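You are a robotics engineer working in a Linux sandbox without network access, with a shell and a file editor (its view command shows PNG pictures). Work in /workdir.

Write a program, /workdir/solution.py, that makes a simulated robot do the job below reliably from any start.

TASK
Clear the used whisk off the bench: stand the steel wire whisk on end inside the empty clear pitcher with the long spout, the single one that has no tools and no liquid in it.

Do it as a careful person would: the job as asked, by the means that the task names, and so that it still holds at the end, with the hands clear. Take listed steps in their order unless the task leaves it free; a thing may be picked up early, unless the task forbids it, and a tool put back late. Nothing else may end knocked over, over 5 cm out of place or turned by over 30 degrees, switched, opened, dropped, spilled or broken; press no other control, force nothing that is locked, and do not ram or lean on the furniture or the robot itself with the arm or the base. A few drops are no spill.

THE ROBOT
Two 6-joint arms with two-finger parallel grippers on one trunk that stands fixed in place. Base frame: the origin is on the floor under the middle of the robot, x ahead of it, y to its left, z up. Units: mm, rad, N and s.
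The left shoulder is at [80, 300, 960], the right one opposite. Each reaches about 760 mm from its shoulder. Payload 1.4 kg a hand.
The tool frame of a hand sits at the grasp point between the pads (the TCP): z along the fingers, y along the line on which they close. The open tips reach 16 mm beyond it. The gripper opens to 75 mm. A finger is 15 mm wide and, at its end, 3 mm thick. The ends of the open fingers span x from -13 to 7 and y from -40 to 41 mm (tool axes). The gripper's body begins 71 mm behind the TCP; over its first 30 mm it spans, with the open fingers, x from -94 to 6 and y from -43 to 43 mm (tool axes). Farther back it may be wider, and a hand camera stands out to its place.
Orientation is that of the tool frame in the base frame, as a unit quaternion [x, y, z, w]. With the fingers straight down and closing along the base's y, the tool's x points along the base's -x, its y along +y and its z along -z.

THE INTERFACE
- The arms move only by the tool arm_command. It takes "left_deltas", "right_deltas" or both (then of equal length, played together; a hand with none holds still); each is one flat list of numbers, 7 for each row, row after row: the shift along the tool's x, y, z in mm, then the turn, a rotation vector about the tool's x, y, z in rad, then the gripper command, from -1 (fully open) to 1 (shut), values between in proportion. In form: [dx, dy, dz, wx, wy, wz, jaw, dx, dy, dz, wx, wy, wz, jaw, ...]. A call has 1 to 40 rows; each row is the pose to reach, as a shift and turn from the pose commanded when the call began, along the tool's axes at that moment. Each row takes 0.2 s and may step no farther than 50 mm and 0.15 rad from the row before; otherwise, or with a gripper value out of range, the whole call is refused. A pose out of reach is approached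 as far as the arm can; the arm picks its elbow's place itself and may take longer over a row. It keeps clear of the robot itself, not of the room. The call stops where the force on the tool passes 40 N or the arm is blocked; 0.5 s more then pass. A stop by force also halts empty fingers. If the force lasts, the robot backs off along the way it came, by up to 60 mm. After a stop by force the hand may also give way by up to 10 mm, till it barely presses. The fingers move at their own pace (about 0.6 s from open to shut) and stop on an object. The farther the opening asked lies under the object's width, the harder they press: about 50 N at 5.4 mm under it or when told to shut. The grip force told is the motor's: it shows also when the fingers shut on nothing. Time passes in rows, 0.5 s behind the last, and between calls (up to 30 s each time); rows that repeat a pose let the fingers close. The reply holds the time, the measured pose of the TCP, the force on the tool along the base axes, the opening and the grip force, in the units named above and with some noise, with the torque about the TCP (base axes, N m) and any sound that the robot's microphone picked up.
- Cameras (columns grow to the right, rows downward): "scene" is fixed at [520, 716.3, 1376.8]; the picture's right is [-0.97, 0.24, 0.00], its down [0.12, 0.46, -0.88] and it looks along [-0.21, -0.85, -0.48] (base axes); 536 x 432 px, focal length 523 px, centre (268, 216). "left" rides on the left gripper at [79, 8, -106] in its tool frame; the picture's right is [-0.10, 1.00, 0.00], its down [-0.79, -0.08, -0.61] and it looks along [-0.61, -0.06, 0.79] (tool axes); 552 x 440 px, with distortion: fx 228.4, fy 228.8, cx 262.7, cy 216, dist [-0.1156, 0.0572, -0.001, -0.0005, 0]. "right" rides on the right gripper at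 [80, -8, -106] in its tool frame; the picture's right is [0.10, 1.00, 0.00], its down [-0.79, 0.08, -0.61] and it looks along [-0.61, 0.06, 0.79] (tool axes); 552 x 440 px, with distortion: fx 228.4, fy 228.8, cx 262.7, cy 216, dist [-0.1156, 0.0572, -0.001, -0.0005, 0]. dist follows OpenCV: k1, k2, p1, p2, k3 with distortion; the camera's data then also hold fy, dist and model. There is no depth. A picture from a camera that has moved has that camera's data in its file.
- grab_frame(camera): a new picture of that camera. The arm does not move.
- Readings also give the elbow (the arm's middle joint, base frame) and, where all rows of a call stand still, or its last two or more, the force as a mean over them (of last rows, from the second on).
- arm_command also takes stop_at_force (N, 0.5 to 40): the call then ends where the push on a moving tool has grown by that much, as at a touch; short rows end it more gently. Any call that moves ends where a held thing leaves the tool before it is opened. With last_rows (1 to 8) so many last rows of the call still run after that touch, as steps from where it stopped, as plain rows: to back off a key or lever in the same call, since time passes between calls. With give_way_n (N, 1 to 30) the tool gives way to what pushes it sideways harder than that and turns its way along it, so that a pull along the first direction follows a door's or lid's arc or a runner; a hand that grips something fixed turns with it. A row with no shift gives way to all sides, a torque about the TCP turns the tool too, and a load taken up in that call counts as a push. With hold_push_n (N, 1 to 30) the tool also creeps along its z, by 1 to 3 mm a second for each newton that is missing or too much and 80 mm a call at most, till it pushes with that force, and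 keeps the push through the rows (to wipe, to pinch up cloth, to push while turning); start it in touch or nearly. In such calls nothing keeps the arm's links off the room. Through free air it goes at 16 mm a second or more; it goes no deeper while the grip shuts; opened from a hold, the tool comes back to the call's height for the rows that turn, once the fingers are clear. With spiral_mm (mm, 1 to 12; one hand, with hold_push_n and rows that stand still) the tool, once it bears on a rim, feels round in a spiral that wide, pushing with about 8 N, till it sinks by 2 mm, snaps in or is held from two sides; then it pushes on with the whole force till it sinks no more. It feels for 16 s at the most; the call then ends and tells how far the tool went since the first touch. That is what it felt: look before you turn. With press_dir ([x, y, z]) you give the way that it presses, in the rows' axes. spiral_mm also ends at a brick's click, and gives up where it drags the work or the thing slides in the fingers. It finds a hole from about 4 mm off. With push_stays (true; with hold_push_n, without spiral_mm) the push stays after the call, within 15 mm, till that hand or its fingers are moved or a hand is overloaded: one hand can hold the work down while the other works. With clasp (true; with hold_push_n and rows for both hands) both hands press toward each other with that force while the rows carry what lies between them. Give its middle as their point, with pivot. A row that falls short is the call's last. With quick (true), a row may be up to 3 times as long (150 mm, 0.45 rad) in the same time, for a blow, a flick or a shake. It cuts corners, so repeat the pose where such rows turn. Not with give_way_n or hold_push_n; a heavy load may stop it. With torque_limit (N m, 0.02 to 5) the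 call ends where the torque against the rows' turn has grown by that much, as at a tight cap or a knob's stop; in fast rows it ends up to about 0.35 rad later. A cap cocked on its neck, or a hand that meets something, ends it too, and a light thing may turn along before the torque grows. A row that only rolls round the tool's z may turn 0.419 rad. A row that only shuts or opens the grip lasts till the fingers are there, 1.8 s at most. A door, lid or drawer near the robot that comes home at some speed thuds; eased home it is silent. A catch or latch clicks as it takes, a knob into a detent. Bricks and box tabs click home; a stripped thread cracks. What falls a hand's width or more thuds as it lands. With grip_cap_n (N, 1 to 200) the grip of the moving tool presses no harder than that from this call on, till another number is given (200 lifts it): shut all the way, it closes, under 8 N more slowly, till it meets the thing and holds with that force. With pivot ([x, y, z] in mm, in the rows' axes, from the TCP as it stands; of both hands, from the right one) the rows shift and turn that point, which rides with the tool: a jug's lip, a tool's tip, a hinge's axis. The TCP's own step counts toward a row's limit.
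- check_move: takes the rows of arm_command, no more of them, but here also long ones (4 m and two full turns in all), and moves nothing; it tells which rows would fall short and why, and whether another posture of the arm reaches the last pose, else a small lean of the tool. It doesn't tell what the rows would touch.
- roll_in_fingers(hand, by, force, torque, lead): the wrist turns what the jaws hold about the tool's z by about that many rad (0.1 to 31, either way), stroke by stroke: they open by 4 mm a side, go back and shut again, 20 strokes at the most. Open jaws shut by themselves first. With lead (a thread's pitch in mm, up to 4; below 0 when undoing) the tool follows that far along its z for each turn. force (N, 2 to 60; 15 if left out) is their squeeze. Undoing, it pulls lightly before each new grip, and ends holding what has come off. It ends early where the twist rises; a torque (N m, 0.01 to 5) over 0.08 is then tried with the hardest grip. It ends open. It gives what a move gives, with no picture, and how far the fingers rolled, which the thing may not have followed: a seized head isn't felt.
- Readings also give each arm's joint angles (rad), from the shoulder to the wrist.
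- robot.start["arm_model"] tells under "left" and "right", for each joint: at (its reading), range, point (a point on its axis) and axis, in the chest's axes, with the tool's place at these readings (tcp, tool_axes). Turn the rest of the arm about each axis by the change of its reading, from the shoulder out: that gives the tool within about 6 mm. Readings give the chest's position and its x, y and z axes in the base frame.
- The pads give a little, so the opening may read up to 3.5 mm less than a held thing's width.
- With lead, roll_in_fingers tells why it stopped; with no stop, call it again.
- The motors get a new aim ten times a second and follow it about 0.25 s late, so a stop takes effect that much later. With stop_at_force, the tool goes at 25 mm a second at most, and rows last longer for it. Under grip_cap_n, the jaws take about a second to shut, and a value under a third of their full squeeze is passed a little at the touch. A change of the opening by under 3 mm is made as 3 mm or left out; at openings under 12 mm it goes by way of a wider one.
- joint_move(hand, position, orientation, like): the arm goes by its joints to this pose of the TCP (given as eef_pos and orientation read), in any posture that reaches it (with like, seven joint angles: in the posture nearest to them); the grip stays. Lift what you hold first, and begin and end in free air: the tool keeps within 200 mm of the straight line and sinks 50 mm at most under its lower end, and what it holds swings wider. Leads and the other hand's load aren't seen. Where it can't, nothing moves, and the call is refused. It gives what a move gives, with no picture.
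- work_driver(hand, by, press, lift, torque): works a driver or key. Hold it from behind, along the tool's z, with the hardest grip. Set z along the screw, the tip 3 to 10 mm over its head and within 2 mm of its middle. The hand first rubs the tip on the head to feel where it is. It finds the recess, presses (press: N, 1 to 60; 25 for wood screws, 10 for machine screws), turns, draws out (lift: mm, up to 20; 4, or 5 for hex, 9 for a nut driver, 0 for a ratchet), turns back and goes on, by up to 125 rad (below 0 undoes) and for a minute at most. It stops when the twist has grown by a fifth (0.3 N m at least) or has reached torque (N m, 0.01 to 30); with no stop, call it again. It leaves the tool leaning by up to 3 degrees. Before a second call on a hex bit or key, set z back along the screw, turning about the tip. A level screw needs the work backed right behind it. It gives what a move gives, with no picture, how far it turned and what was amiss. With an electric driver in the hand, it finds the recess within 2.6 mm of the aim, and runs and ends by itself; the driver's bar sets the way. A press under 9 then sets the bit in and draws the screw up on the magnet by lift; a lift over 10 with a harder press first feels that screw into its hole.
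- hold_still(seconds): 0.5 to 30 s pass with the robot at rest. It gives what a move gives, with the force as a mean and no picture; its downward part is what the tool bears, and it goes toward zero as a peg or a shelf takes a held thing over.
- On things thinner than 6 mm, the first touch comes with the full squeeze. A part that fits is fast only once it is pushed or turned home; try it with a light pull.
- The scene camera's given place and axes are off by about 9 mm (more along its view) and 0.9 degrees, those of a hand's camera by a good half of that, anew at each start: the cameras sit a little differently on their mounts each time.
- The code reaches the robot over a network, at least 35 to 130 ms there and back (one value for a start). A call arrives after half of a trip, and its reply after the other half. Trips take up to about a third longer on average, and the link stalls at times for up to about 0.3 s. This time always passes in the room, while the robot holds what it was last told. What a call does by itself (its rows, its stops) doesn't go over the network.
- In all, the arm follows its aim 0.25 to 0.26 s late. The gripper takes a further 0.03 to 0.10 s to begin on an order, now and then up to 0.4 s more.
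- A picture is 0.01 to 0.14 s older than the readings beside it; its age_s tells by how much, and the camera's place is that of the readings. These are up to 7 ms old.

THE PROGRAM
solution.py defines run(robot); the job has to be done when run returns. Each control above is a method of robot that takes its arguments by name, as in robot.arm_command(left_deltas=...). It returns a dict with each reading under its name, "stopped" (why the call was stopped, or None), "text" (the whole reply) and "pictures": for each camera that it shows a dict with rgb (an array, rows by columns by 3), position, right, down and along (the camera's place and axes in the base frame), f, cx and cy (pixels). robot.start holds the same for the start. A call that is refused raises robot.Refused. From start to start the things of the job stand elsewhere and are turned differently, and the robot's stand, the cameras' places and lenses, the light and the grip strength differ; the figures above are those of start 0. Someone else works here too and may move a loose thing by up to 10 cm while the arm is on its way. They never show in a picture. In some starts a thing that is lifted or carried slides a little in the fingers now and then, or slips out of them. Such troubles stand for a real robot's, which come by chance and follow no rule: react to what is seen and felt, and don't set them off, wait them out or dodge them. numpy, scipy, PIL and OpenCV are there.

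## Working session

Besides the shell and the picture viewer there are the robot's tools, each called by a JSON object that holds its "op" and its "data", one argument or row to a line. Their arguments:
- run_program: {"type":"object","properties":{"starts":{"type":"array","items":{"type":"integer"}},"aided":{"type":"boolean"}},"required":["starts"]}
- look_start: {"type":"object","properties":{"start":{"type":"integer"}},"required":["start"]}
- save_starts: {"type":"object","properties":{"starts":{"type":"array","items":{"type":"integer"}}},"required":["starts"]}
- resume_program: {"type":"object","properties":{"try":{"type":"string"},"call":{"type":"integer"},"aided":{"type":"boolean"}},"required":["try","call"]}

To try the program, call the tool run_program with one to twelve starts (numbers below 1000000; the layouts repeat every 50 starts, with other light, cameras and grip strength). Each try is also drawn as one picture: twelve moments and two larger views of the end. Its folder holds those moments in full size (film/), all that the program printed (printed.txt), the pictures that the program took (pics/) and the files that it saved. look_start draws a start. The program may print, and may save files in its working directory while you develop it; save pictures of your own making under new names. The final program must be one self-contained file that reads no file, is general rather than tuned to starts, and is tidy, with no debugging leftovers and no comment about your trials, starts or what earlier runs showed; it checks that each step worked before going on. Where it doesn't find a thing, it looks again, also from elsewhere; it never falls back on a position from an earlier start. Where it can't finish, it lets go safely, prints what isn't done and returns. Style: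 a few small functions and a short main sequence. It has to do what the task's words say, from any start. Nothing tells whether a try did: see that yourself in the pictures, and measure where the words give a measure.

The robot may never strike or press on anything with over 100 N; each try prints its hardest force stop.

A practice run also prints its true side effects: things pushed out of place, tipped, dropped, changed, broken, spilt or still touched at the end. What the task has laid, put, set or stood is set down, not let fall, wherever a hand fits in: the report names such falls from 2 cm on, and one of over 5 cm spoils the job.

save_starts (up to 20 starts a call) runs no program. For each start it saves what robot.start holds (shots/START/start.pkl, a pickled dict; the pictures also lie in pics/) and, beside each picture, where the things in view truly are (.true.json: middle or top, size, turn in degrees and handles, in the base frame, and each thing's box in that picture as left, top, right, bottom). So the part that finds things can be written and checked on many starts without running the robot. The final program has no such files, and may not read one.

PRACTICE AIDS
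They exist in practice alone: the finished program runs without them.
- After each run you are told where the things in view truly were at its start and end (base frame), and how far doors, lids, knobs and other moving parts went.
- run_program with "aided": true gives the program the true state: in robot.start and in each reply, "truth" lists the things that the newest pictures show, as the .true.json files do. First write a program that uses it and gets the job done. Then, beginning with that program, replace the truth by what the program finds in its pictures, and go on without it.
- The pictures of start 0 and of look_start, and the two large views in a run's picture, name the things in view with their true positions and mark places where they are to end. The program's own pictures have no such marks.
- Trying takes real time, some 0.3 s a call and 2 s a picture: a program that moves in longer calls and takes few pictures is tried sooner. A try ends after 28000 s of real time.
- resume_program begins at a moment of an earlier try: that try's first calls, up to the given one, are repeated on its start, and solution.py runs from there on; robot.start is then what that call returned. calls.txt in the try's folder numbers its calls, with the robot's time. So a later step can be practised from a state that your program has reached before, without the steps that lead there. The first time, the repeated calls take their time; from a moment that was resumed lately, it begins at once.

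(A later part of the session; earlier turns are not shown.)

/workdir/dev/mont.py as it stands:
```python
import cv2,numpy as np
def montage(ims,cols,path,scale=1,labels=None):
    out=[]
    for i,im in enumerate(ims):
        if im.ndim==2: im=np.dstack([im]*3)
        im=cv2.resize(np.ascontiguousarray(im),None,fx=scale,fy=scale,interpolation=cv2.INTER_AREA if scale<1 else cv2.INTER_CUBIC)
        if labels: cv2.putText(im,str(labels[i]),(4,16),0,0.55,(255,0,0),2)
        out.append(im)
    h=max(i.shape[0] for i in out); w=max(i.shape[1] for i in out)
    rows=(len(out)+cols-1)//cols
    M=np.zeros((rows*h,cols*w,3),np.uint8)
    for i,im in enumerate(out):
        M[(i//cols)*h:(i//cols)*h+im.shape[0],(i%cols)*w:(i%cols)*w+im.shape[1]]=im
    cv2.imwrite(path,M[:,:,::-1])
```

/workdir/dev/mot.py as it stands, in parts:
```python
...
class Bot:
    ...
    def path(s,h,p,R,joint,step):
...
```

{"op": "run_program", "data": {
  "starts": [2,3,4,5,6,24],
  "aided": true
}}

```text
start 2: the program ran to its end; ended at 79 s after 58 calls; force stops 0; side effects: none; picture: runs/007_start2/film.png
truly, at the start (base frame, mm): whisk middle [474.0, 155.0, 912.0], turned 154.0 degrees; tall pitcher top [522.0, -95.0, 904.0], turned 41.0 degrees; colour cup middle [650.0, -560.0, 939.0], turned -90.0 degrees
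truly, at the end (base frame, mm): whisk middle [476.0, -119.0, 1015.0], turned -139.0 degrees; tall pitcher top [517.0, -95.0, 904.0], turned 40.0 degrees; long spout pitcher middle [530.0, -84.0, 974.0], turned 40.0 degrees; jar lid middle [764.0, -135.0, 983.0], turned -90.0 degrees; jar lid middle [775.0, -199.0, 1009.0], turned -90.0 degrees; gold mica jar middle [775.0, -199.0, 995.0], turned -90.0 degrees; jar lid middle [776.0, -198.0, 973.0], turned 80.0 degrees; sugar jar middle [764.0, -135.0, 943.0], turned -90.0 degrees; jar lid middle [777.0, -267.0, 973.0], turned -125.0 degrees; umber oxide jar middle [776.0, -198.0, 938.0], turned 80.0 degrees; black spatula middle [709.0, 97.0, 905.0], turned 11.0 degrees; green oxide jar middle [777.0, -267.0, 938.0], turned -125.0 degrees; bottle cap middle [791.0, -369.0, 1093.0], turned -60.0 degrees
 [0.2 0.8 2.4] w 60.3  ([498.0, -97.0, 1181.0], -113.0, [1063.0, 1298.0]) False
60.6 l [ 357.   85. 1132.] err [ 1.6  0.1 -0.5] F [ 3.7 -0.9  3.1] w 60.3  ([498.0, -97.0, 1181.0], -113.0, [1064.0, 1299.0]) False
INSERT
62.8 r [ 479. -134. 1118.] err [ 0.5 -0.  -6. ] F [4.  3.4 3.8] w 13.8  ([481.0, -117.0, 1033.0], -126.0, [915.0, 1152.0]) [9.4 7.2 2.2]
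63.6 r [ 478. -134. 1118.] err [  0.1   0.  -12. ] F [-0.1 -0.7 -3.7] w 13.8  ([480.0, -117.0, 1033.0], -126.0, [915.0, 1152.0]) [9.3 7.1 2.2]
64.3 r [ 479. -134. 1124.] err [  0.2  -0.  -11. ] F [-0.7  0.3 -4.6] w 13.8  ([480.0, -117.0, 1041.0], -126.0, [922.0, 1159.0]) [9.5 7.4 3.2]
65.1 r [ 479. -135. 1123.] err [ 0.1 -0.4 -6.2] F [3.3 2.4 1.5] w 13.8  ([480.0, -117.0, 1039.0], -126.0, [921.0, 1158.0]) [10.   7.6  2.4]
65.9 r [ 478. -134. 1118.] err [-0.3 -0.  -6. ] F [2.8 0.6 2.5] w 13.8  ([479.0, -117.0, 1034.0], -126.0, [915.0, 1152.0]) [9.7 7.8 3.3]
66.7 r [ 478. -134. 1112.] err [-0.3 -0.3 -5.2] F [1.3 0.9 1.9] w 13.8  ([479.0, -117.0, 1028.0], -126.0, [910.0, 1147.0]) [10.1  7.9  2.5]
67.5 r [ 478. -134. 1107.] err [-0.6 -0.2 -4.6] F [2.2 1.5 1.7] w 13.8  ([480.0, -117.0, 1023.0], -126.0, [904.0, 1142.0]) [9.4 7.  2.7]
68.3 r [ 478. -134. 1103.] err [-0.6 -0.3 -2.1] F [0.7 1.3 2.2] w 13.8  ([480.0, -117.0, 1020.0], -127.0, [901.0, 1138.0]) [9.6 7.3 3.2]
69.1 r [ 478. -134. 1101.] err [-0.5  0.6  1.7] F [0.7 0.6 2.2] w 13.8  ([482.0, -116.0, 1018.0], -129.0, [899.0, 1137.0]) [8.9 6.6 3.2]
69.9 r [ 479. -133. 1100.] err [0.7 1.  6.6] F [0.9 1.4 3.2] w 13.8  ([484.0, -115.0, 1018.0], -131.0, [899.0, 1136.0]) [9.3 6.9 4.2]
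70.7 r [ 480. -133. 1100.] err [ 1.1  1.1 12.1] F [1. 0. 4.] w 13.8  ([486.0, -115.0, 1017.0], -133.0, [899.0, 1136.0]) [8.5 6.8 3.5]
touch True
71.5 r [ 480. -134. 1100.] err [1.2 0.7 6.2] F [-0.5 -0.2 -0.4] w 13.8  ([486.0, -115.0, 1017.0], -133.0, [899.0, 1136.0]) [9.  6.8 3.4]
74.7 r [ 478. -133. 1096.] err [-0.5  0.8  2. ] F [-1.4 -0.7 -0.2] w 55.1  ([476.0, -119.0, 1015.0], -139.0, [898.0, 1132.0]) False
76.2 r [ 418. -160. 1128.] err [2.1 1.2 3.3] F [3.3 1.8 2.1] w 55.1  ([476.0, -119.0, 1015.0], -139.0, [898.0, 1132.0]) False
79.2 r [ 418. -160. 1128.] err [2.1 1.1 3.1] F [1.6 1.4 1.6] w 55.1  ([476.0, -119.0, 1015.0], -139.0, [898.0, 1132.0]) False
{'name': 'whisk', 'centre': [476.0, -119.0, 1015.0], 'size': [233.0, 32.0, 32.0], 'yaw': -139.0, 'tilt': 77, 'foot_top_z': [898.0, 1132.0]} {'name': 'tall pitcher', 'top': [517.0, -95.0, 904.0], 'size': [58.0, 58.0], 'yaw': 40.0}

start 3: the program ran to its end; ended at 81 s after 61 calls; force stops 0; side effects: none; picture: runs/007_start3/film.png
truly, at the start (base frame, mm): whisk middle [549.0, 247.0, 912.0], turned 45.0 degrees; tall pitcher top [560.0, -50.0, 904.0], turned 0.0 degrees; colour cup middle [650.0, -560.0, 939.0], turned -90.0 degrees; long spout pitcher middle [577.0, -50.0, 974.0], turned 0.0 degrees
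truly, at the end (base frame, mm): whisk middle [504.0, -49.0, 1016.0], turned -163.0 degrees; tall pitcher top [552.0, -49.0, 904.0], turned -1.0 degrees; long spout pitcher middle [569.0, -49.0, 974.0], turned -1.0 degrees; jar lid middle [764.0, -135.0, 983.0], turned -90.0 degrees; jar lid middle [775.0, -199.0, 1009.0], turned -90.0 degrees; sugar jar middle [764.0, -135.0, 943.0], turned -90.0 degrees; gold mica jar middle [775.0, -199.0, 995.0], turned -90.0 degrees; jar lid middle [776.0, -198.0, 973.0], turned 80.0 degrees; black spatula middle [709.0, 97.0, 905.0], turned 11.0 degrees; umber oxide jar middle [776.0, -198.0, 938.0], turned 80.0 degrees; jar lid middle [777.0, -267.0, 973.0], turned -125.0 degrees; batter scoop middle [828.0, 1.0, 914.0], turned -1.0 degrees; jar lid middle [830.0, -157.0, 951.0], turned -162.0 degrees; bottle cap middle [861.0, -105.0, 1057.0], turned 0.0 degrees; jar lid middle [831.0, -213.0, 993.0], turned -88.0 degrees; pink ball tool middle [783.0, -25.0, 917.0], turned 2.0 degrees
truly, parts that move: blender button slides from 0 (shut) to 2 (open) mm: -0 at the start, -0 to -0 on the way, -0 at the end; thermometer button slides from 0 (shut) to 2 (open) mm: -0 at the start, -0 to -0 on the way, -0 at the end; scoop release wire turns from 0 (shut) to 2 (open) degrees: -0 at the start, -0 to -0 on the way, -0 at the end
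.0, 1208.0], -123.0, [1090.0, 1327.0]) False
61.5 l [ 345.   21. 1150.] err [-1.6 -0.9 -1. ] F [ 2.  -5.6  5. ] w 60.1  ([540.0, -48.0, 1208.0], -123.0, [1090.0, 1327.0]) False
INSERT
63.8 r [ 506.  -49. 1116.] err [ 4.7 -0.3 -8.4] F [4.  1.1 0.9] w 12.9  ([513.0, -47.0, 1041.0], -168.0, [923.0, 1158.0]) [ 6.9  5.7 13.6]
64.6 r [ 501.  -48. 1124.] err [ 4.4 -0.1 -8.3] F [ 2.1 -0.2 -1.1] w 12.9  ([509.0, -47.0, 1050.0], -167.0, [932.0, 1167.0]) [ 6.   5.6 14.1]
65.4 r [ 500.  -48. 1121.] err [ 3.2 -0.  -5.3] F [3.3 1.6 1.4] w 12.9  ([508.0, -47.0, 1047.0], -167.0, [929.0, 1164.0]) [ 5.8  5.6 14. ]
66.2 r [ 499.  -49. 1117.] err [ 2.4 -0.5 -3.4] F [2.3 0.1 1.4] w 12.9  ([507.0, -47.0, 1043.0], -167.0, [925.0, 1160.0]) [ 6.4  5.6 14.2]
67.0 r [ 498.  -50. 1112.] err [ 1.1 -1.3 -2.5] F [ 0.5 -0.1  2.4] w 12.9  ([506.0, -48.0, 1038.0], -167.0, [920.0, 1155.0]) [ 6.   5.6 14.2]
67.8 r [ 497.  -50. 1109.] err [ 0.5 -1.9  0.3] F [ 0.9 -0.5  1.9] w 12.9  ([506.0, -48.0, 1035.0], -167.0, [917.0, 1152.0]) [ 6.3  5.1 14.3]
68.6 r [ 497.  -50. 1103.] err [-0.2 -1.5  0.6] F [-0.5 -1.4  1.7] w 12.9  ([505.0, -48.0, 1029.0], -167.0, [912.0, 1147.0]) [ 6.1  5.9 14.1]
69.5 r [ 496.  -50. 1097.] err [-0.5 -1.9  0.7] F [ 0.7 -0.2  1.9] w 12.9  ([505.0, -48.0, 1023.0], -167.0, [906.0, 1141.0]) [ 6.3  5.6 14. ]
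70.3 r [ 497.  -50. 1092.] err [-0.3 -1.6  1.2] F [-2.2 -2.2  2.4] w 12.9  ([505.0, -48.0, 1018.0], -167.0, [900.0, 1135.0]) [ 6.2  5.6 14.5]
71.1 r [ 497.  -49. 1091.] err [ 0.1 -1.2  6.5] F [-1.2 -0.8  1.1] w 12.9  ([506.0, -47.0, 1017.0], -166.0, [900.0, 1135.0]) [ 6.4  6.  14.2]
72.0 r [ 497.  -49. 1090.] err [-0.2 -0.9 11.2] F [ 0.1 -0.2  3.3] w 12.9  ([508.0, -47.0, 1017.0], -164.0, [900.0, 1134.0]) [ 4.7  5.3 14.9]
touch True
72.9 r [ 497.  -49. 1090.] err [ 0.2 -1.   5.6] F [-1.7 -2.5 -1.8] w 12.9  ([508.0, -47.0, 1017.0], -164.0, [900.0, 1134.0]) [ 5.1  5.6 14.7]
76.1 r [ 497.  -50. 1086.] err [-0.2 -1.3  1.5] F [-2.5 -2.  -1.7] w 54.8  ([504.0, -49.0, 1016.0], -163.0, [899.0, 1132.0]) False
77.5 r [ 438.  -80. 1105.] err [2.6 1.2 2. ] F [3.6 1.1 0.9] w 54.8  ([504.0, -49.0, 1016.0], -163.0, [899.0, 1132.0]) False
80.5 r [ 437.  -80. 1105.] err [1.8 1.  1.9] F [3.2 1.5 0.2] w 54.8  ([504.0, -49.0, 1016.0], -163.0, [899.0, 1132.0]) False
{'name': 'whisk', 'centre': [504.0, -49.0, 1016.0], 'size': [233.0, 32.0, 32.0], 'yaw': -163.0, 'tilt': 86, 'foot_top_z': [899.0, 1132.0]} {'name': 'tall pitcher', 'top': [552.0, -49.0, 904.0], 'size': [58.0, 58.0], 'yaw': -1.0}

start 4: the program ran to its end; ended at 81 s after 57 calls; force stops 0; side effects: none; picture: runs/007_start4/film.png
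truly, at the start (base frame, mm): whisk middle [580.0, 166.0, 912.0], turned -15.0 degrees; tall pitcher top [560.0, -100.0, 904.0], turned 0.0 degrees
truly, at the end (base frame, mm): whisk middle [512.0, -101.0, 1014.0], turned 170.0 degrees; tall pitcher top [560.0, -100.0, 904.0], turned 0.0 degrees; long spout pitcher middle [577.0, -100.0, 974.0], turned 0.0 degrees; jar lid middle [764.0, -185.0, 983.0], turned -90.0 degrees; jar lid middle [775.0, -249.0, 1009.0], turned -90.0 degrees; sugar jar middle [764.0, -185.0, 943.0], turned -90.0 degrees; black spatula middle [709.0, 47.0, 905.0], turned 11.0 degrees; batter scoop middle [828.0, -49.0, 914.0], turned -1.0 degrees; bottle cap middle [861.0, -155.0, 1057.0], turned 0.0 degrees; jar lid middle [831.0, -263.0, 993.0], turned -88.0 degrees
truly, parts that move: scoop release wire turns from 0 (shut) to 2 (open) degrees: -0 at the start, -0 to -0 on the way, -0 at the end; blender button slides from 0 (shut) to 2 (open) mm: -0 at the start, -0 to -0 on the way, -0 at the end
, [1080.0, 1314.0]) False
INSERT
63.3 r [ 504.  -97. 1115.] err [ 2.2  1.2 -9. ] F [ 2.3 -0.2  1.1] w 14.0  ([522.0, -102.0, 1035.0], 159.0, [917.0, 1153.0]) [-3.4 -0.9  5.7]
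64.1 r [ 501.  -99. 1120.] err [  1.1   0.4 -12.8] F [-0.1 -0.2 -4.2] w 14.0  ([519.0, -104.0, 1040.0], 159.0, [922.0, 1158.0]) [-3.6 -1.   5.5]
65.0 r [ 501.  -98. 1125.] err [  0.8   0.5 -12. ] F [-0.5 -0.7 -3.8] w 14.0  ([520.0, -103.0, 1045.0], 159.0, [927.0, 1163.0]) [-3.4 -1.2  5.7]
65.8 r [ 502.  -98. 1127.] err [ 1.2  0.6 -4.2] F [ 1.3 -0.1  1. ] w 14.0  ([521.0, -103.0, 1047.0], 161.0, [929.0, 1165.0]) [-3.9 -1.1  5.8]
66.7 r [ 501.  -98. 1122.] err [ 0.2  0.2 -2.5] F [4.5 1.8 2.4] w 14.0  ([520.0, -103.0, 1043.0], 161.0, [925.0, 1161.0]) [-3.5 -1.1  6.1]
67.5 r [ 500.  -99. 1118.] err [-0.7 -0.2 -1.2] F [ 0.6 -0.3  1.6] w 14.0  ([519.0, -103.0, 1038.0], 162.0, [920.0, 1157.0]) [-3.  -0.8  5.8]
68.3 r [ 500.  -99. 1112.] err [-0.7 -0.1 -0.9] F [ 0.6 -1.2  1.4] w 14.0  ([519.0, -103.0, 1033.0], 162.0, [915.0, 1151.0]) [-3.2 -0.9  6.5]
69.2 r [ 500.  -98. 1106.] err [-0.9 -0.  -1.3] F [ 0.4 -0.5  2. ] w 14.0  ([519.0, -103.0, 1026.0], 162.0, [908.0, 1144.0]) [-3.3 -1.   5.9]
70.0 r [ 500.  -99. 1101.] err [-0.8 -0.1 -0.2] F [-0.1  0.3  3.6] w 14.0  ([519.0, -103.0, 1022.0], 162.0, [904.0, 1140.0]) [-3.4 -1.1  6.8]
70.9 r [ 500.  -98. 1096.] err [-0.6  0.3  1.5] F [-0.6 -1.2  2.1] w 14.0  ([520.0, -103.0, 1018.0], 163.0, [900.0, 1136.0]) [-4.  -1.3  6.9]
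71.7 r [ 500.  -98. 1096.] err [-0.2  0.3  6.6] F [0.6 0.  4. ] w 14.0  ([521.0, -102.0, 1017.0], 165.0, [900.0, 1135.0]) [-3.4 -1.   6.7]
72.6 r [ 501.  -99. 1094.] err [ 0.1 -0.2 11.4] F [-0.4 -0.8  3.1] w 14.0  ([522.0, -102.0, 1017.0], 167.0, [899.0, 1134.0]) [-3.3 -0.7  7.7]
touch True
73.5 r [ 501.  -99. 1095.] err [ 0.1 -0.5  5.6] F [-1.1 -0.5 -1.9] w 14.0  ([523.0, -102.0, 1017.0], 167.0, [899.0, 1134.0]) [-3.3 -1.5  7.2]
76.0 r [ 500.  -99. 1090.] err [-0.4 -0.6  1. ] F [-2.  -1.5 -0.4] w 54.6  ([512.0, -101.0, 1014.0], 170.0, [899.0, 1130.0]) False
77.4 r [ 439. -126. 1111.] err [2.7 0.5 4.8] F [4.4 1.6 0.7] w 54.6  ([512.0, -101.0, 1014.0], 170.0, [899.0, 1130.0]) False
80.4 r [ 439. -126. 1111.] err [2.6 0.6 4.6] F [2.5 0.  0.7] w 54.6  ([512.0, -101.0, 1014.0], 170.0, [899.0, 1130.0]) False
{'name': 'whisk', 'centre': [512.0, -101.0, 1014.0], 'size': [233.0, 32.0, 32.0], 'yaw': 170.0, 'tilt': 95, 'foot_top_z': [899.0, 1130.0]} {'name': 'tall pitcher', 'top': [560.0, -100.0, 904.0], 'size': [58.0, 58.0], 'yaw': 0.0}

start 5: the program ran to its end; ended at 87 s after 61 calls; force stops 0; side effects: none; picture: runs/007_start5/film.png
truly, at the start (base frame, mm): whisk middle [475.0, 115.0, 912.0], turned 52.0 degrees; tall pitcher top [560.0, -250.0, 904.0], turned 0.0 degrees; batter jug middle [465.0, 620.0, 980.0], turned -70.0 degrees; long spout pitcher middle [577.0, -250.0, 974.0], turned 0.0 degrees; infrared thermometer middle [710.0, 390.0, 916.0], turned -78.0 degrees
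truly, at the end (base frame, mm): whisk middle [517.0, -246.0, 1012.0], turned -177.0 degrees; tall pitcher top [560.0, -250.0, 904.0], turned 0.0 degrees; long spout pitcher middle [577.0, -250.0, 974.0], turned 0.0 degrees; jar lid middle [764.0, -335.0, 983.0], turned -90.0 degrees; jar lid middle [775.0, -399.0, 1009.0], turned -90.0 degrees; black spatula middle [709.0, -103.0, 905.0], turned 11.0 degrees; sugar jar middle [764.0, -335.0, 943.0], turned -90.0 degrees; gold mica jar middle [775.0, -399.0, 995.0], turned -90.0 degrees; jar lid middle [776.0, -398.0, 973.0], turned 80.0 degrees; umber oxide jar middle [776.0, -398.0, 938.0], turned 80.0 degrees; batter scoop middle [828.0, -199.0, 914.0], turned -1.0 degrees; jar lid middle [777.0, -467.0, 973.0], turned -125.0 degrees
truly, parts that move: blender button slides from 0 (shut) to 2 (open) mm: -0 at the start, -0 to -0 on the way, -0 at the end
250. 1117.] err [ -0.8  -0.2 -13.7] F [-2.7 -0.1 -4.7] w 14.1  ([526.0, -245.0, 1058.0], -178.0, [941.0, 1174.0]) [ -5.3 -13.9  24.5]
71.0 r [ 502. -250. 1129.] err [-0.7 -0.6 -8.6] F [-1.1 -0.5 -2.5] w 14.1  ([528.0, -245.0, 1070.0], -177.0, [954.0, 1186.0]) [ -5.6 -13.8  24.1]
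71.8 r [ 502. -249. 1128.] err [-0.4 -0.2 -3.1] F [ 2.1 -1.5  3.1] w 14.1  ([528.0, -245.0, 1070.0], -177.0, [954.0, 1186.0]) [ -5.6 -13.4  24.6]
72.5 r [ 502. -249. 1119.] err [-1.1 -0.  -6.5] F [2.1 0.5 3. ] w 14.1  ([527.0, -245.0, 1060.0], -178.0, [944.0, 1177.0]) [ -5.8 -13.3  24.2]
73.3 r [ 502. -249. 1114.] err [-1.  -0.  -5.4] F [3.  0.1 2.4] w 14.1  ([527.0, -245.0, 1056.0], -178.0, [939.0, 1172.0]) [ -5.7 -13.2  25.1]
74.0 r [ 501. -249. 1107.] err [-1.4 -0.1 -6.1] F [ 2.7 -1.1  2.1] w 14.1  ([527.0, -245.0, 1049.0], -178.0, [932.0, 1165.0]) [ -6.  -13.6  24.7]
74.8 r [ 501. -249. 1103.] err [-1.6 -0.1 -4.4] F [2.  0.3 2.4] w 14.1  ([527.0, -245.0, 1044.0], -178.0, [928.0, 1161.0]) [ -6.  -13.5  24. ]
75.5 r [ 501. -249. 1098.] err [-1.7 -0.  -3.1] F [0.9 0.4 2. ] w 14.1  ([527.0, -245.0, 1040.0], -177.0, [924.0, 1156.0]) [ -6.1 -13.5  24.6]
76.3 r [ 500. -249. 1092.] err [-2.3 -0.  -3.2] F [2.  0.1 1.9] w 14.1  ([526.0, -245.0, 1033.0], -178.0, [917.0, 1150.0]) [ -5.7 -13.   23.8]
77.0 r [ 501. -250. 1088.] err [-2.  -0.6 -1.5] F [-0.3  0.2  3.5] w 14.1  ([527.0, -245.0, 1030.0], -177.0, [914.0, 1146.0]) [ -5.6 -13.9  24.8]
77.8 r [ 500. -249. 1082.] err [-3.  -0.  -1.2] F [ 0.1 -1.2  2. ] w 14.1  ([526.0, -245.0, 1024.0], -177.0, [908.0, 1140.0]) [ -6.1 -13.4  24.5]
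78.6 r [ 499. -249. 1076.] err [-3.2 -0.  -1.4] F [-0.9 -0.7  1.8] w 14.1  ([526.0, -245.0, 1018.0], -177.0, [902.0, 1134.0]) [ -6.3 -13.6  24.7]
touch False
79.4 r [ 499. -249. 1075.] err [-3.6  0.1 -8.6] F [-2.1 -1.  -3.2] w 14.1  ([525.0, -245.0, 1016.0], -178.0, [900.0, 1132.0]) [ -6.2 -13.4  24.2]
82.7 r [ 501. -249. 1080.] err [-1.9 -0.3 -3.6] F [-1.6 -0.6 -1.1] w 55.1  ([517.0, -246.0, 1012.0], -177.0, [898.0, 1127.0]) False
84.1 r [ 435. -257. 1118.] err [1.2 0.4 2.9] F [ 1.6 -0.7  0. ] w 55.1  ([517.0, -246.0, 1012.0], -177.0, [898.0, 1127.0]) False
87.1 r [ 435. -257. 1118.] err [1.2 0.4 2.8] F [1.5 0.  0.1] w 55.1  ([517.0, -246.0, 1012.0], -177.0, [898.0, 1127.0]) False
{'name': 'whisk', 'centre': [517.0, -246.0, 1012.0], 'size': [233.0, 32.0, 32.0], 'yaw': -177.0, 'tilt': 96, 'foot_top_z': [898.0, 1127.0]} {'name': 'tall pitcher', 'top': [560.0, -250.0, 904.0], 'size': [58.0, 58.0], 'yaw': 0.0}

start 6: the program ran to its end; ended at 84 s after 54 calls; force stops 0; side effects: none; picture: runs/007_start6/film.png
truly, at the start (base frame, mm): whisk middle [587.0, 281.0, 912.0], turned 100.0 degrees; long spout pitcher middle [655.0, -256.0, 974.0], turned -173.0 degrees; batter jug middle [615.0, 670.0, 980.0], turned -70.0 degrees
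truly, at the end (base frame, mm): whisk middle [662.0, -215.0, 1010.0], turned 120.0 degrees; tall pitcher top [672.0, -254.0, 904.0], turned -173.0 degrees; long spout pitcher middle [655.0, -256.0, 974.0], turned -173.0 degrees; jar lid middle [914.0, -285.0, 983.0], turned -90.0 degrees; black spatula middle [859.0, -53.0, 905.0], turned 11.0 degrees; jar lid middle [925.0, -349.0, 1009.0], turned -90.0 degrees; sugar jar middle [914.0, -285.0, 943.0], turned -90.0 degrees; gold mica jar middle [925.0, -349.0, 995.0], turned -90.0 degrees; jar lid middle [926.0, -348.0, 973.0], turned 80.0 degrees; batter scoop middle [978.0, -149.0, 914.0], turned -1.0 degrees; umber oxide jar middle [926.0, -348.0, 938.0], turned 80.0 degrees; bottle cap middle [1011.0, -255.0, 1057.0], turned 0.0 degrees; jar lid middle [927.0, -417.0, 973.0], turned -125.0 degrees; pink ball tool middle [933.0, -175.0, 917.0], turned 2.0 degrees; jar lid middle [981.0, -363.0, 993.0], turned -88.0 degrees; lotion base bottle middle [1011.0, -255.0, 981.0], turned 0.0 degrees
truly, parts that move: blender button slides from 0 (shut) to 2 (open) mm: -0 at the start, -0 to -0 on the way, -0 at the end
4.0], -163.0, [940.0, 1028.0]) False
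45.7 l [ 528.  212. 1043.] err [-1.6 -1.4  1. ] F [-8.7 -3.2 -3. ] w 60.3  ([599.0, 164.0, 984.0], -163.0, [940.0, 1028.0]) False
50.0 l [ 292.  248. 1138.] err [ 2.2 -1.8 -1.7] F [ 2.5 -1.5  2.4] w 60.3  ([599.0, 164.0, 984.0], -163.0, [941.0, 1027.0]) False
55.4 r [ 624. -258. 1275.] err [-2.8 -0.1 -1.9] F [-9.  -1.3 -9.9] w 13.6  ([647.0, -262.0, 1179.0], 172.0, [1061.0, 1297.0]) [  6.   -2.7 -11.2]
56.4 r [ 627. -258. 1277.] err [-1.9  0.  -1.7] F [ 1.9 -0.8  0. ] w 13.6  ([651.0, -262.0, 1181.0], 172.0, [1063.0, 1299.0]) [  6.   -2.9 -11.3]
60.9 l [ 513.  -52. 1141.] err [-1.   4.6 -1.3] F [-6.4  6.5 -5.3] w 60.3  ([651.0, -262.0, 1181.0], 172.0, [1063.0, 1299.0]) False
67.6 l [ 426. -111. 1159.] err [ 3.2 -2.2 -5.6] F [ 2.9 -2.3  3.3] w 60.3  ([651.0, -262.0, 1181.0], 171.0, [1063.0, 1299.0]) False
INSERT
70.1 r [ 688. -198. 1124.] err [ 0.4 -3.2  1.2] F [-12.5  -3.1  -6.7] w 13.3  ([686.0, -228.0, 1029.0], 94.0, [912.0, 1147.0]) [  8.3  -3.  -12.1]
71.0 r [ 688. -194. 1121.] err [ 1.1 -2.3 -0.4] F [-13.1  -4.1  -8. ] w 13.6  ([685.0, -224.0, 1027.0], 92.0, [909.0, 1145.0]) [  7.5  -3.3 -11.4]
71.8 r [ 690. -193. 1112.] err [ 3.4 -1.5 -4.3] F [11.9  2.6  4.8] w 13.3  ([687.0, -224.0, 1016.0], 90.0, [898.0, 1134.0]) [  7.8  -3.4 -12.7]
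72.6 r [ 690. -193. 1111.] err [ 2.8 -1.9  1.4] F [8.9 3.  4.2] w 13.3  ([687.0, -224.0, 1016.0], 92.0, [899.0, 1134.0]) [  7.2  -3.5 -12.3]
73.5 r [ 690. -194. 1111.] err [ 2.5 -2.3  7. ] F [7.5 2.2 5.2] w 13.3  ([688.0, -225.0, 1016.0], 94.0, [899.0, 1134.0]) [  7.6  -4.1 -12. ]
74.3 r [ 690. -194. 1110.] err [ 3.4 -2.4 12.6] F [7.9 2.7 5.8] w 13.3  ([690.0, -225.0, 1016.0], 97.0, [899.0, 1133.0]) [  7.3  -4.1 -11.6]
touch True
75.3 r [ 689. -194. 1110.] err [ 1.6 -2.6  5.8] F [-12.9  -4.1  -6.8] w 13.3  ([687.0, -226.0, 1016.0], 94.0, [899.0, 1133.0]) [  7.8  -4.4 -11.1]
78.8 r [ 688. -194. 1109.] err [ 1.  -2.6  5.2] F [-1.5 -2.  -1.3] w 55.4  ([685.0, -215.0, 1013.0], 95.0, [897.0, 1128.0]) False
80.3 r [ 627. -182. 1143.] err [ 4.7 -0.5 -4.3] F [10.2  4.1  5.2] w 55.4  ([662.0, -215.0, 1010.0], 120.0, [898.0, 1122.0]) False
83.4 r [ 626. -181. 1143.] err [ 4.1  0.4 -5.1] F [4.1 1.5 1.9] w 55.4  ([662.0, -215.0, 1010.0], 120.0, [898.0, 1122.0]) False
{'name': 'whisk', 'centre': [662.0, -215.0, 1010.0], 'size': [233.0, 32.0, 32.0], 'yaw': 120.0, 'tilt': 63, 'foot_top_z': [898.0, 1122.0]} {'name': 'tall pitcher', 'top': [672.0, -254.0, 904.0], 'size': [58.0, 58.0], 'yaw': -173.0}

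start 24: the program ran to its end; ended at 31 s after 22 calls; force stops 0; side effects: none; picture: runs/007_start24/film.png
truly, at the start (base frame, mm): whisk middle [674.0, 203.0, 912.0], turned 76.0 degrees; tall pitcher top [635.0, -209.0, 904.0], turned 141.0 degrees; long spout pitcher middle [622.0, -198.0, 974.0], turned 141.0 degrees
truly, at the end (base frame, mm): whisk middle [698.0, 227.0, 912.0], turned 109.0 degrees; tall pitcher top [635.0, -209.0, 904.0], turned 141.0 degrees; stick blender middle [949.0, 402.0, 925.0], turned 79.0 degrees; black spatula middle [909.0, -3.0, 905.0], turned 11.0 degrees; brown measuring spoon middle [1011.0, 350.0, 908.0], turned -154.0 degrees; long spout pitcher middle [622.0, -198.0, 974.0], turned 141.0 degrees; infrared thermometer middle [910.0, 490.0, 916.0], turned -78.0 degrees; batter bowl middle [1047.0, 239.0, 962.0], turned -96.0 degrees
1.8 l [ 380.  300. 1004.] err [ 0.5  0.1 -5.7] F [-1.7  0.2 -2.5] w 75.0  ([674.0, 203.0, 912.0], 76.0, [887.0, 937.0]) False
3.4 l [ 287.  251. 1140.] err [-2.8  1.1 -0.5] F [2.  1.4 3.5] w 75.0  ([674.0, 203.0, 912.0], 76.0, [887.0, 937.0]) False
5.2 r [ 376. -297. 1004.] err [-0.7 -0.1 -6.3] F [-2.6 -0.1 -3.5] w 75.0  ([674.0, 203.0, 912.0], 76.0, [887.0, 937.0]) False
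6.9 r [ 289. -253. 1141.] err [-0.7 -2.8  1.2] F [ 0.3 -1.   2.3] w 75.0  ([674.0, 203.0, 912.0], 76.0, [887.0, 937.0]) False
11.2 r [ 490. -270. 1234.] err [-2.1  1.   0.5] F [-6.7  0.2 -8.4] w 75.0  ([674.0, 203.0, 912.0], 76.0, [887.0, 937.0]) False
15.1 r [ 292. -299. 1142.] err [1.6 0.7 1.9] F [2.7 0.6 4.9] w 75.0  ([674.0, 203.0, 912.0], 76.0, [887.0, 937.0]) False
PICK left -5.772961185290076 30.670861821943504
18.7 l [653. 245. 983.] err [-2.9 -1.6  0.4] F [-12.7   1.6  -4.7] w 60.1  ([674.0, 203.0, 912.0], 76.0, [887.0, 937.0]) False
19.9 l [679. 241. 945.] err [-0.1 -3.2  0.8] F [-13.6   1.7  -2.9] w 60.1  ([674.0, 203.0, 912.0], 76.0, [887.0, 937.0]) False
20.7 l [679. 243. 949.] err [ 0.2 -4.   5.1] F [ 2.4 -1.   2.1] w 60.1  ([674.0, 203.0, 912.0], 76.0, [887.0, 937.0]) False
21.5 l [678. 244. 940.] err [-0.  -4.2  1. ] F [10.7 -2.7  5.1] w 60.1  ([674.0, 203.0, 912.0], 76.0, [887.0, 937.0]) False
22.3 l [678. 244. 940.] err [-0.5 -4.   6.5] F [ 9.5 -2.3  4.9] w 60.1  ([674.0, 203.0, 912.0], 76.0, [887.0, 937.0]) False
23.2 l [677. 244. 940.] err [-1.3 -3.7 12.4] F [10.9 -3.2  6.6] w 60.1  ([674.0, 203.0, 912.0], 76.0, [887.0, 937.0]) False
touch True
25.1 l [683. 244. 931.] err [ 4.6 -3.7 15. ] F [ 7.5 -2.7  4.5] w 13.4  ([679.0, 203.0, 912.0], 75.0, [887.0, 937.0]) False
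26.3 l [683. 244. 931.] err [ 4.6 -3.7 15. ] F [ 7.7 -1.3  4.2] w 13.4  ([679.0, 203.0, 912.0], 75.0, [887.0, 937.0]) False
27.8 l [655. 249. 970.] err [ -0.7   2.4 -12.6] F [10.2 -2.6  0.7] w 13.2  ([651.0, 208.0, 947.0], 77.0, [924.0, 969.0]) [-15.9   1.2   0.7]
PASS
31.0 l [ 616.  238. 1004.] err [ 48.5  46.5 -10.3] F [-0.5 -0.1 -1.5] w 0.0 stopped in row 4 (left hand): the held thing left the tool; the commanded pose is now the measured one ([698.0, 227.0, 912.0], 109.0, [887.0, 937.0]) [-91.5  67.2  40. ]
SETBACK the left arm stopped: stopped in row 4 (left hand): the held thing left the tool; the commanded pose is now the measured one
```

```bash
cd /workdir; cut -c1-175 runs/007_start5/printed.txt | sed -n 5,32p; ls runs/007_start5
```

```text
PICK left -9.562313404245772 5.270691740473273
15.5 l [490. 146. 990.] err [-2.4  1.1  2.3] F [-3.4  2.2 -1.7] w 60.0  ([475.0, 115.0, 912.0], 52.0, [887.0, 937.0]) False
16.7 l [498. 144. 941.] err [-1.5 -3.3  7.1] F [ 0.8 -1.   2. ] w 60.0  ([475.0, 115.0, 912.0], 52.0, [887.0, 937.0]) False
17.5 l [500. 148. 933.] err [-1.1 -3.   6.1] F [-0.3 -0.3  1.4] w 60.0  ([475.0, 115.0, 912.0], 52.0, [887.0, 937.0]) False
18.2 l [499. 147. 926.] err [-1.8 -3.2  5.5] F [ 1.2 -0.9  3.1] w 60.0  ([475.0, 115.0, 912.0], 52.0, [887.0, 937.0]) False
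19.0 l [500. 148. 922.] err [-0.9 -2.7  6.9] F [-1.  -0.3  2.1] w 60.0  ([475.0, 115.0, 912.0], 52.0, [887.0, 937.0]) False
19.7 l [500. 148. 918.] err [-1.4 -2.2  9.1] F [ 1.7 -2.   4. ] w 60.0  ([475.0, 115.0, 912.0], 52.0, [887.0, 937.0]) False
20.5 l [500. 148. 918.] err [-1.4 -2.2 14.9] F [ 3.1 -3.7  8.7] w 60.0  ([475.0, 115.0, 912.0], 52.0, [887.0, 937.0]) False
touch True
22.8 l [500. 150. 914.] err [-1.3 -0.9 13.8] F [ 1.2 -1.2  6.4] w 13.1  ([476.0, 115.0, 912.0], 50.0, [887.0, 937.0]) False
23.9 l [500. 150. 914.] err [-1.2 -0.9 13.8] F [ 1.1 -2.   5.5] w 13.1  ([476.0, 115.0, 912.0], 50.0, [887.0, 937.0]) False
25.3 l [492. 149. 983.] err [-0.6  3.2 -4. ] F [-2.4  0.8 -3.9] w 13.1  ([469.0, 115.0, 979.0], 50.0, [954.0, 1005.0]) [ 1.8  1.8 -0.3]
PASS
33.1 l [ 554.  209. 1016.] err [-4.9 -0.5 -0.8] F [ 0.5 -0.9 -0.7] w 13.1  ([566.0, 236.0, 1006.0], -112.0, [965.0, 1048.0]) [4.1 0.1 8.8]
33.9 l [ 560.  209. 1017.] err [-3.7 -0.7 -0.6] F [-6.3 -0.5 -2.5] w 13.1  ([572.0, 236.0, 1008.0], -112.0, [967.0, 1049.0]) [ 4.7 -0.4  9.3]
39.0 r [ 481.  153. 1023.] err [ 1.  -3.2  2. ] F [-4.  -7.5  1.4] w 69.9  ([572.0, 237.0, 1008.0], -112.0, [967.0, 1049.0]) False
40.2 r [ 546.  162. 1027.] err [-3.7 -0.4  4.1] F [-6.8 -8.   1.6] w 69.9  ([573.0, 237.0, 1009.0], -112.0, [968.0, 1049.0]) False
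40.9 r [ 550.  162. 1023.] err [-3.4 -0.7  4.2] F [-6.7 -7.6  1.3] w 69.9  ([573.0, 237.0, 1009.0], -112.0, [968.0, 1049.0]) False
43.0 r [ 553.  159. 1010.] err [-0.7 -3.4 -9. ] F [-1.6 -1.4 -0.8] w 14.2  ([575.0, 238.0, 1012.0], -112.0, [967.0, 1057.0]) False
in hand [-13.94   3.47 202.39]
44.7 l [ 562.  209. 1022.] err [-1.6 -0.4  4.1] F [-4.9 -1.5 -1.5] w 60.0  ([575.0, 238.0, 1012.0], -112.0, [967.0, 1057.0]) False
45.9 l [ 535.  247. 1061.] err [ 0.9 -0.2 -7.9] F [-1.  -1.8 -3.1] w 60.0  ([575.0, 238.0, 1012.0], -112.0, [967.0, 1057.0]) False
49.8 l [ 293.  250. 1141.] err [2.8 0.3 1.3] F [-1.8  0.7 -3.2] w 60.0  ([575.0, 239.0, 1012.0], -112.0, [968.0, 1057.0]) False
54.7 r [ 538. -250. 1273.] err [ 1.6  2.4 -7.5] F [-5.2 -0.7 -7.2] w 14.1  ([554.0, -242.0, 1209.0], -173.0, [1091.0, 1327.0]) [ -2.3 -14.   21.9]
55.6 r [ 531. -253. 1287.] err [-3.   1.3 -1. ] F [-6.8 -0.1 -9.9] w 14.1  ([549.0, -246.0, 1223.0], -174.0, [1106.0, 1341.0]) [ -2.9 -13.8  21.6]
56.3 r [ 537. -252. 1276.] err [-2.2  1.1 -5.1] F [1.6 0.4 3.5] w 14.1  ([554.0, -245.0, 1212.0], -174.0, [1094.0, 1330.0]) [ -2.9 -14.1  21.5]
60.9 l [ 405.  -68. 1207.] err [-2.1  4.3  1.2] F [-4.8  5.5 -7.3] w 60.0  ([554.0, -245.0, 1212.0], -174.0, [1094.0, 1330.0]) False
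67.4 l [ 298.  -72. 1147.] err [ 0.9 -0.5 -2.1] F [ 2.4 -5.   4. ] w 60.0  ([554.0, -246.0, 1212.0], -174.0, [1094.0, 1330.0]) False
calls.txt
film
film.png
log.pkl
pics
printed.txt
solution.py
```

View /workdir/runs/007_start24/film.png

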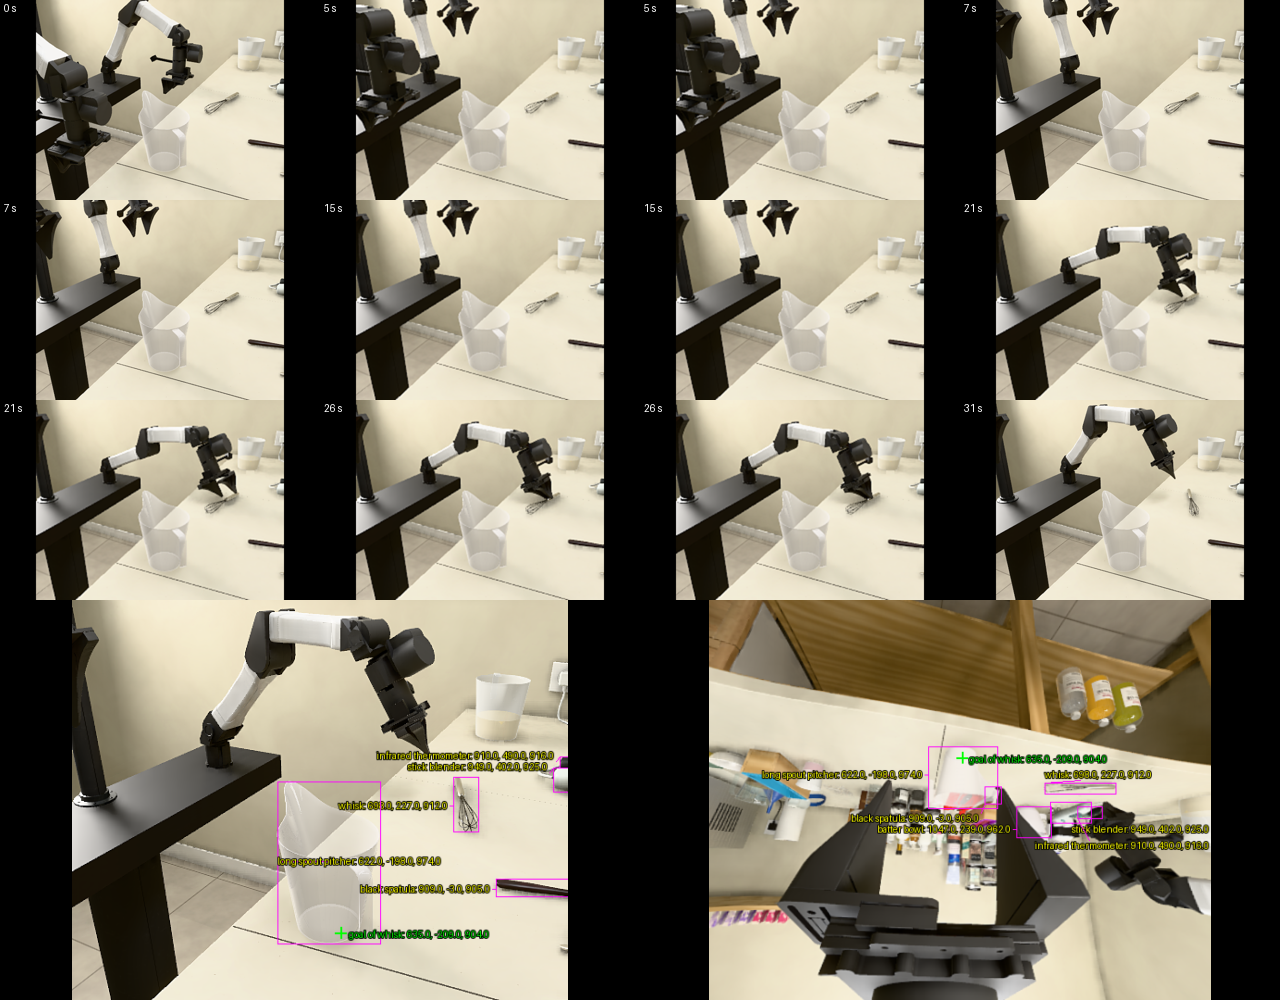

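```bash
cd /workdir; cat > dev/show.py <<'E'
import sys,glob,pickle
sys.path.insert(0,'/workdir/dev')
from mont import montage
pat,tags=sys.argv[1],sys.argv[2].split(',');cols=int(sys.argv[3]);sc=float(sys.argv[4])
ims=[];lab=[]
for d in sorted(glob.glob('/workdir/runs/'+pat)):
    for e in pickle.load(open(d+'/log.pkl','rb')):
        if e['tag']+':'+e['cam'] in tags or (e['tag'] in tags and e['cam']!='scene'):
            ims.append(e['pic']['rgb']);lab.append(d.split('start')[-1]+' '+e['tag']+' '+e['cam'][0])
montage(ims,cols,'/workdir/view/a.png',sc,lab)
E
python dev/show.py '007_start[2-6]' survey,pitcher,pregrasp 4 0.72
```

```text
(no output)
```

View /workdir/view/a.png

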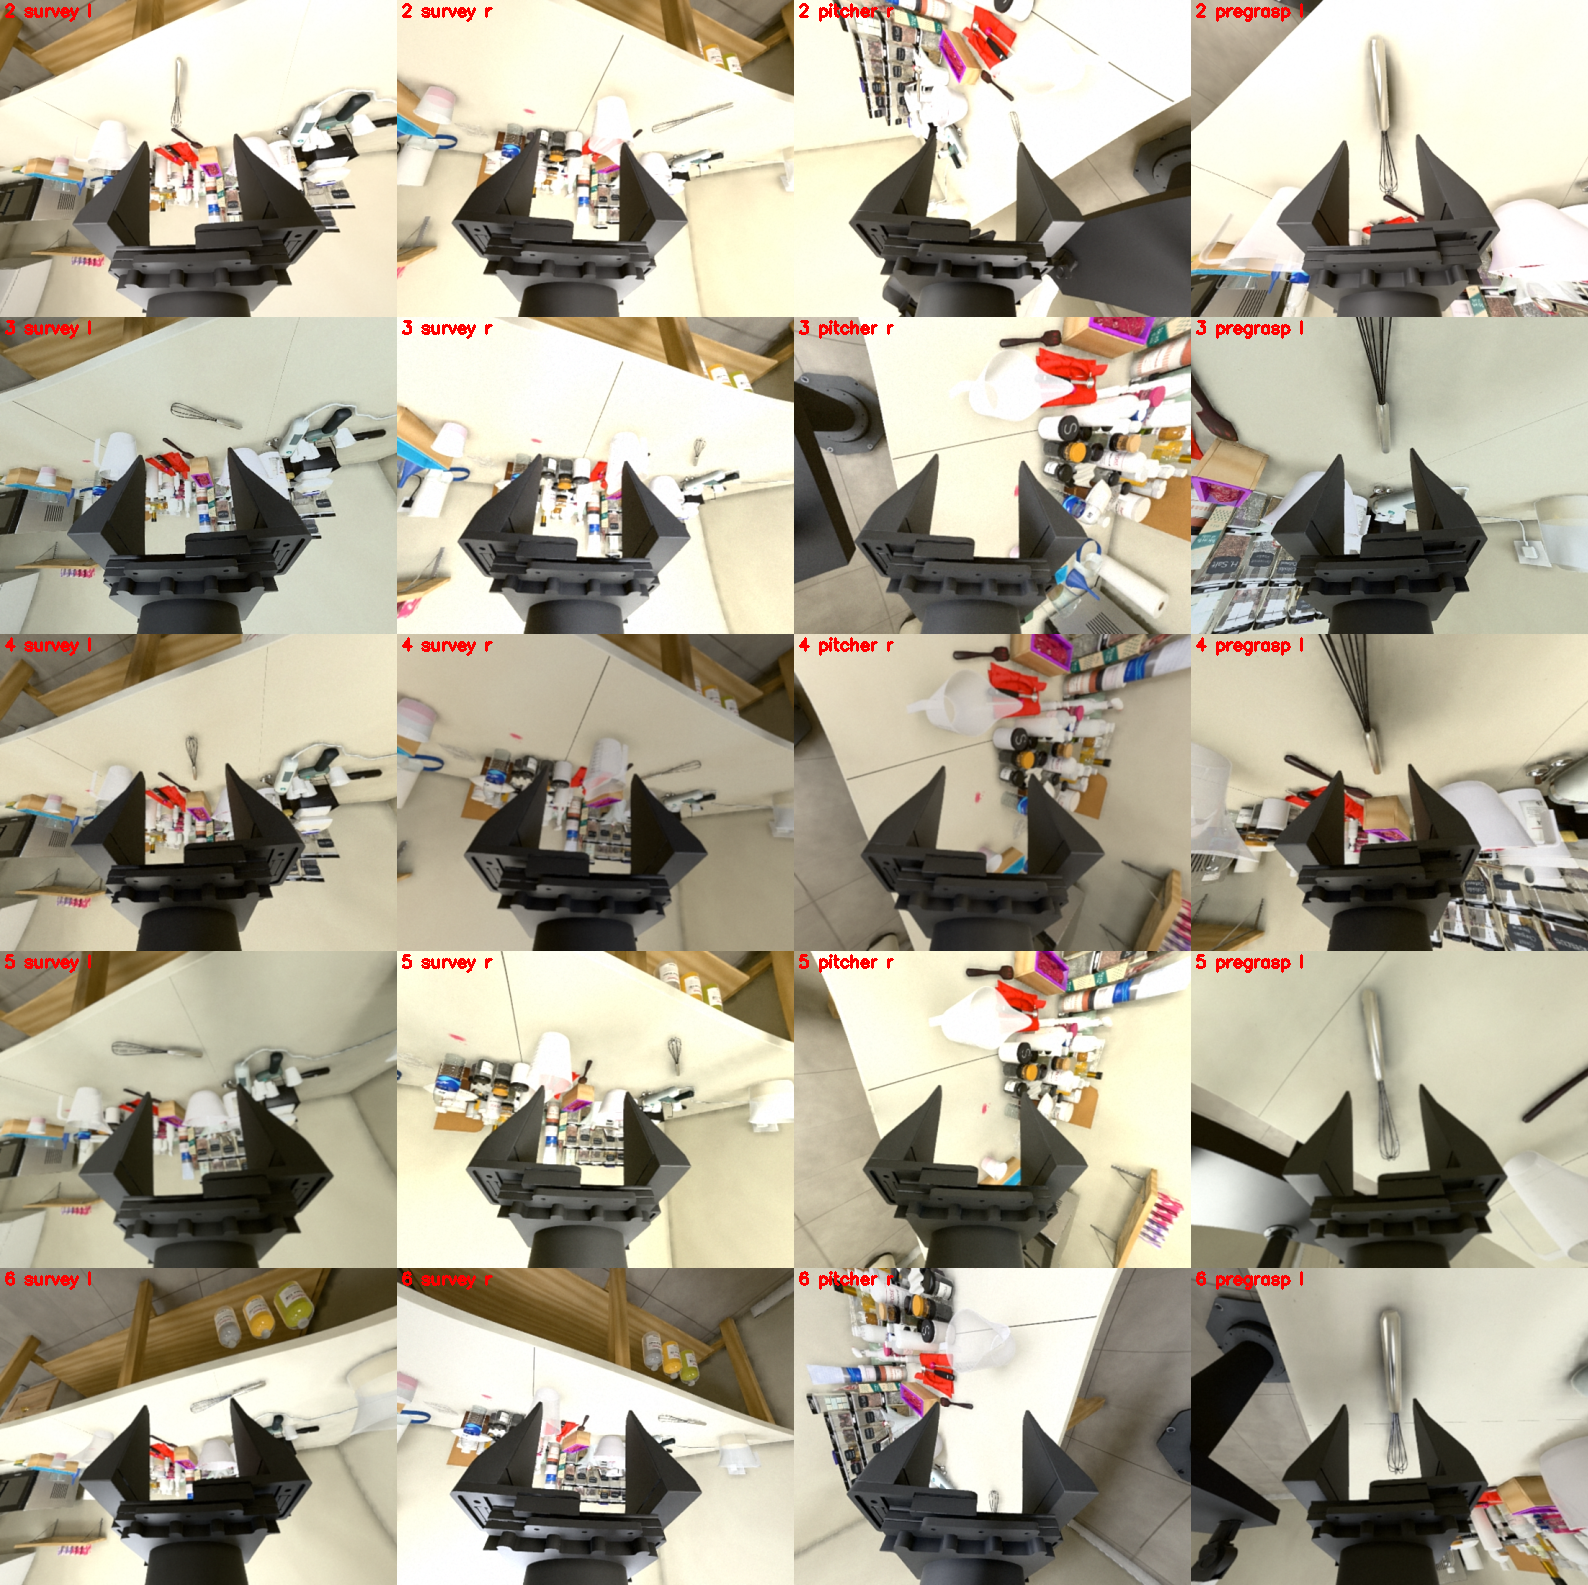

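```bash
cd /workdir; python dev/show.py '007_start[2-6]' pretake,hover,hover:scene 4 0.72
```

```text
(no output)
```

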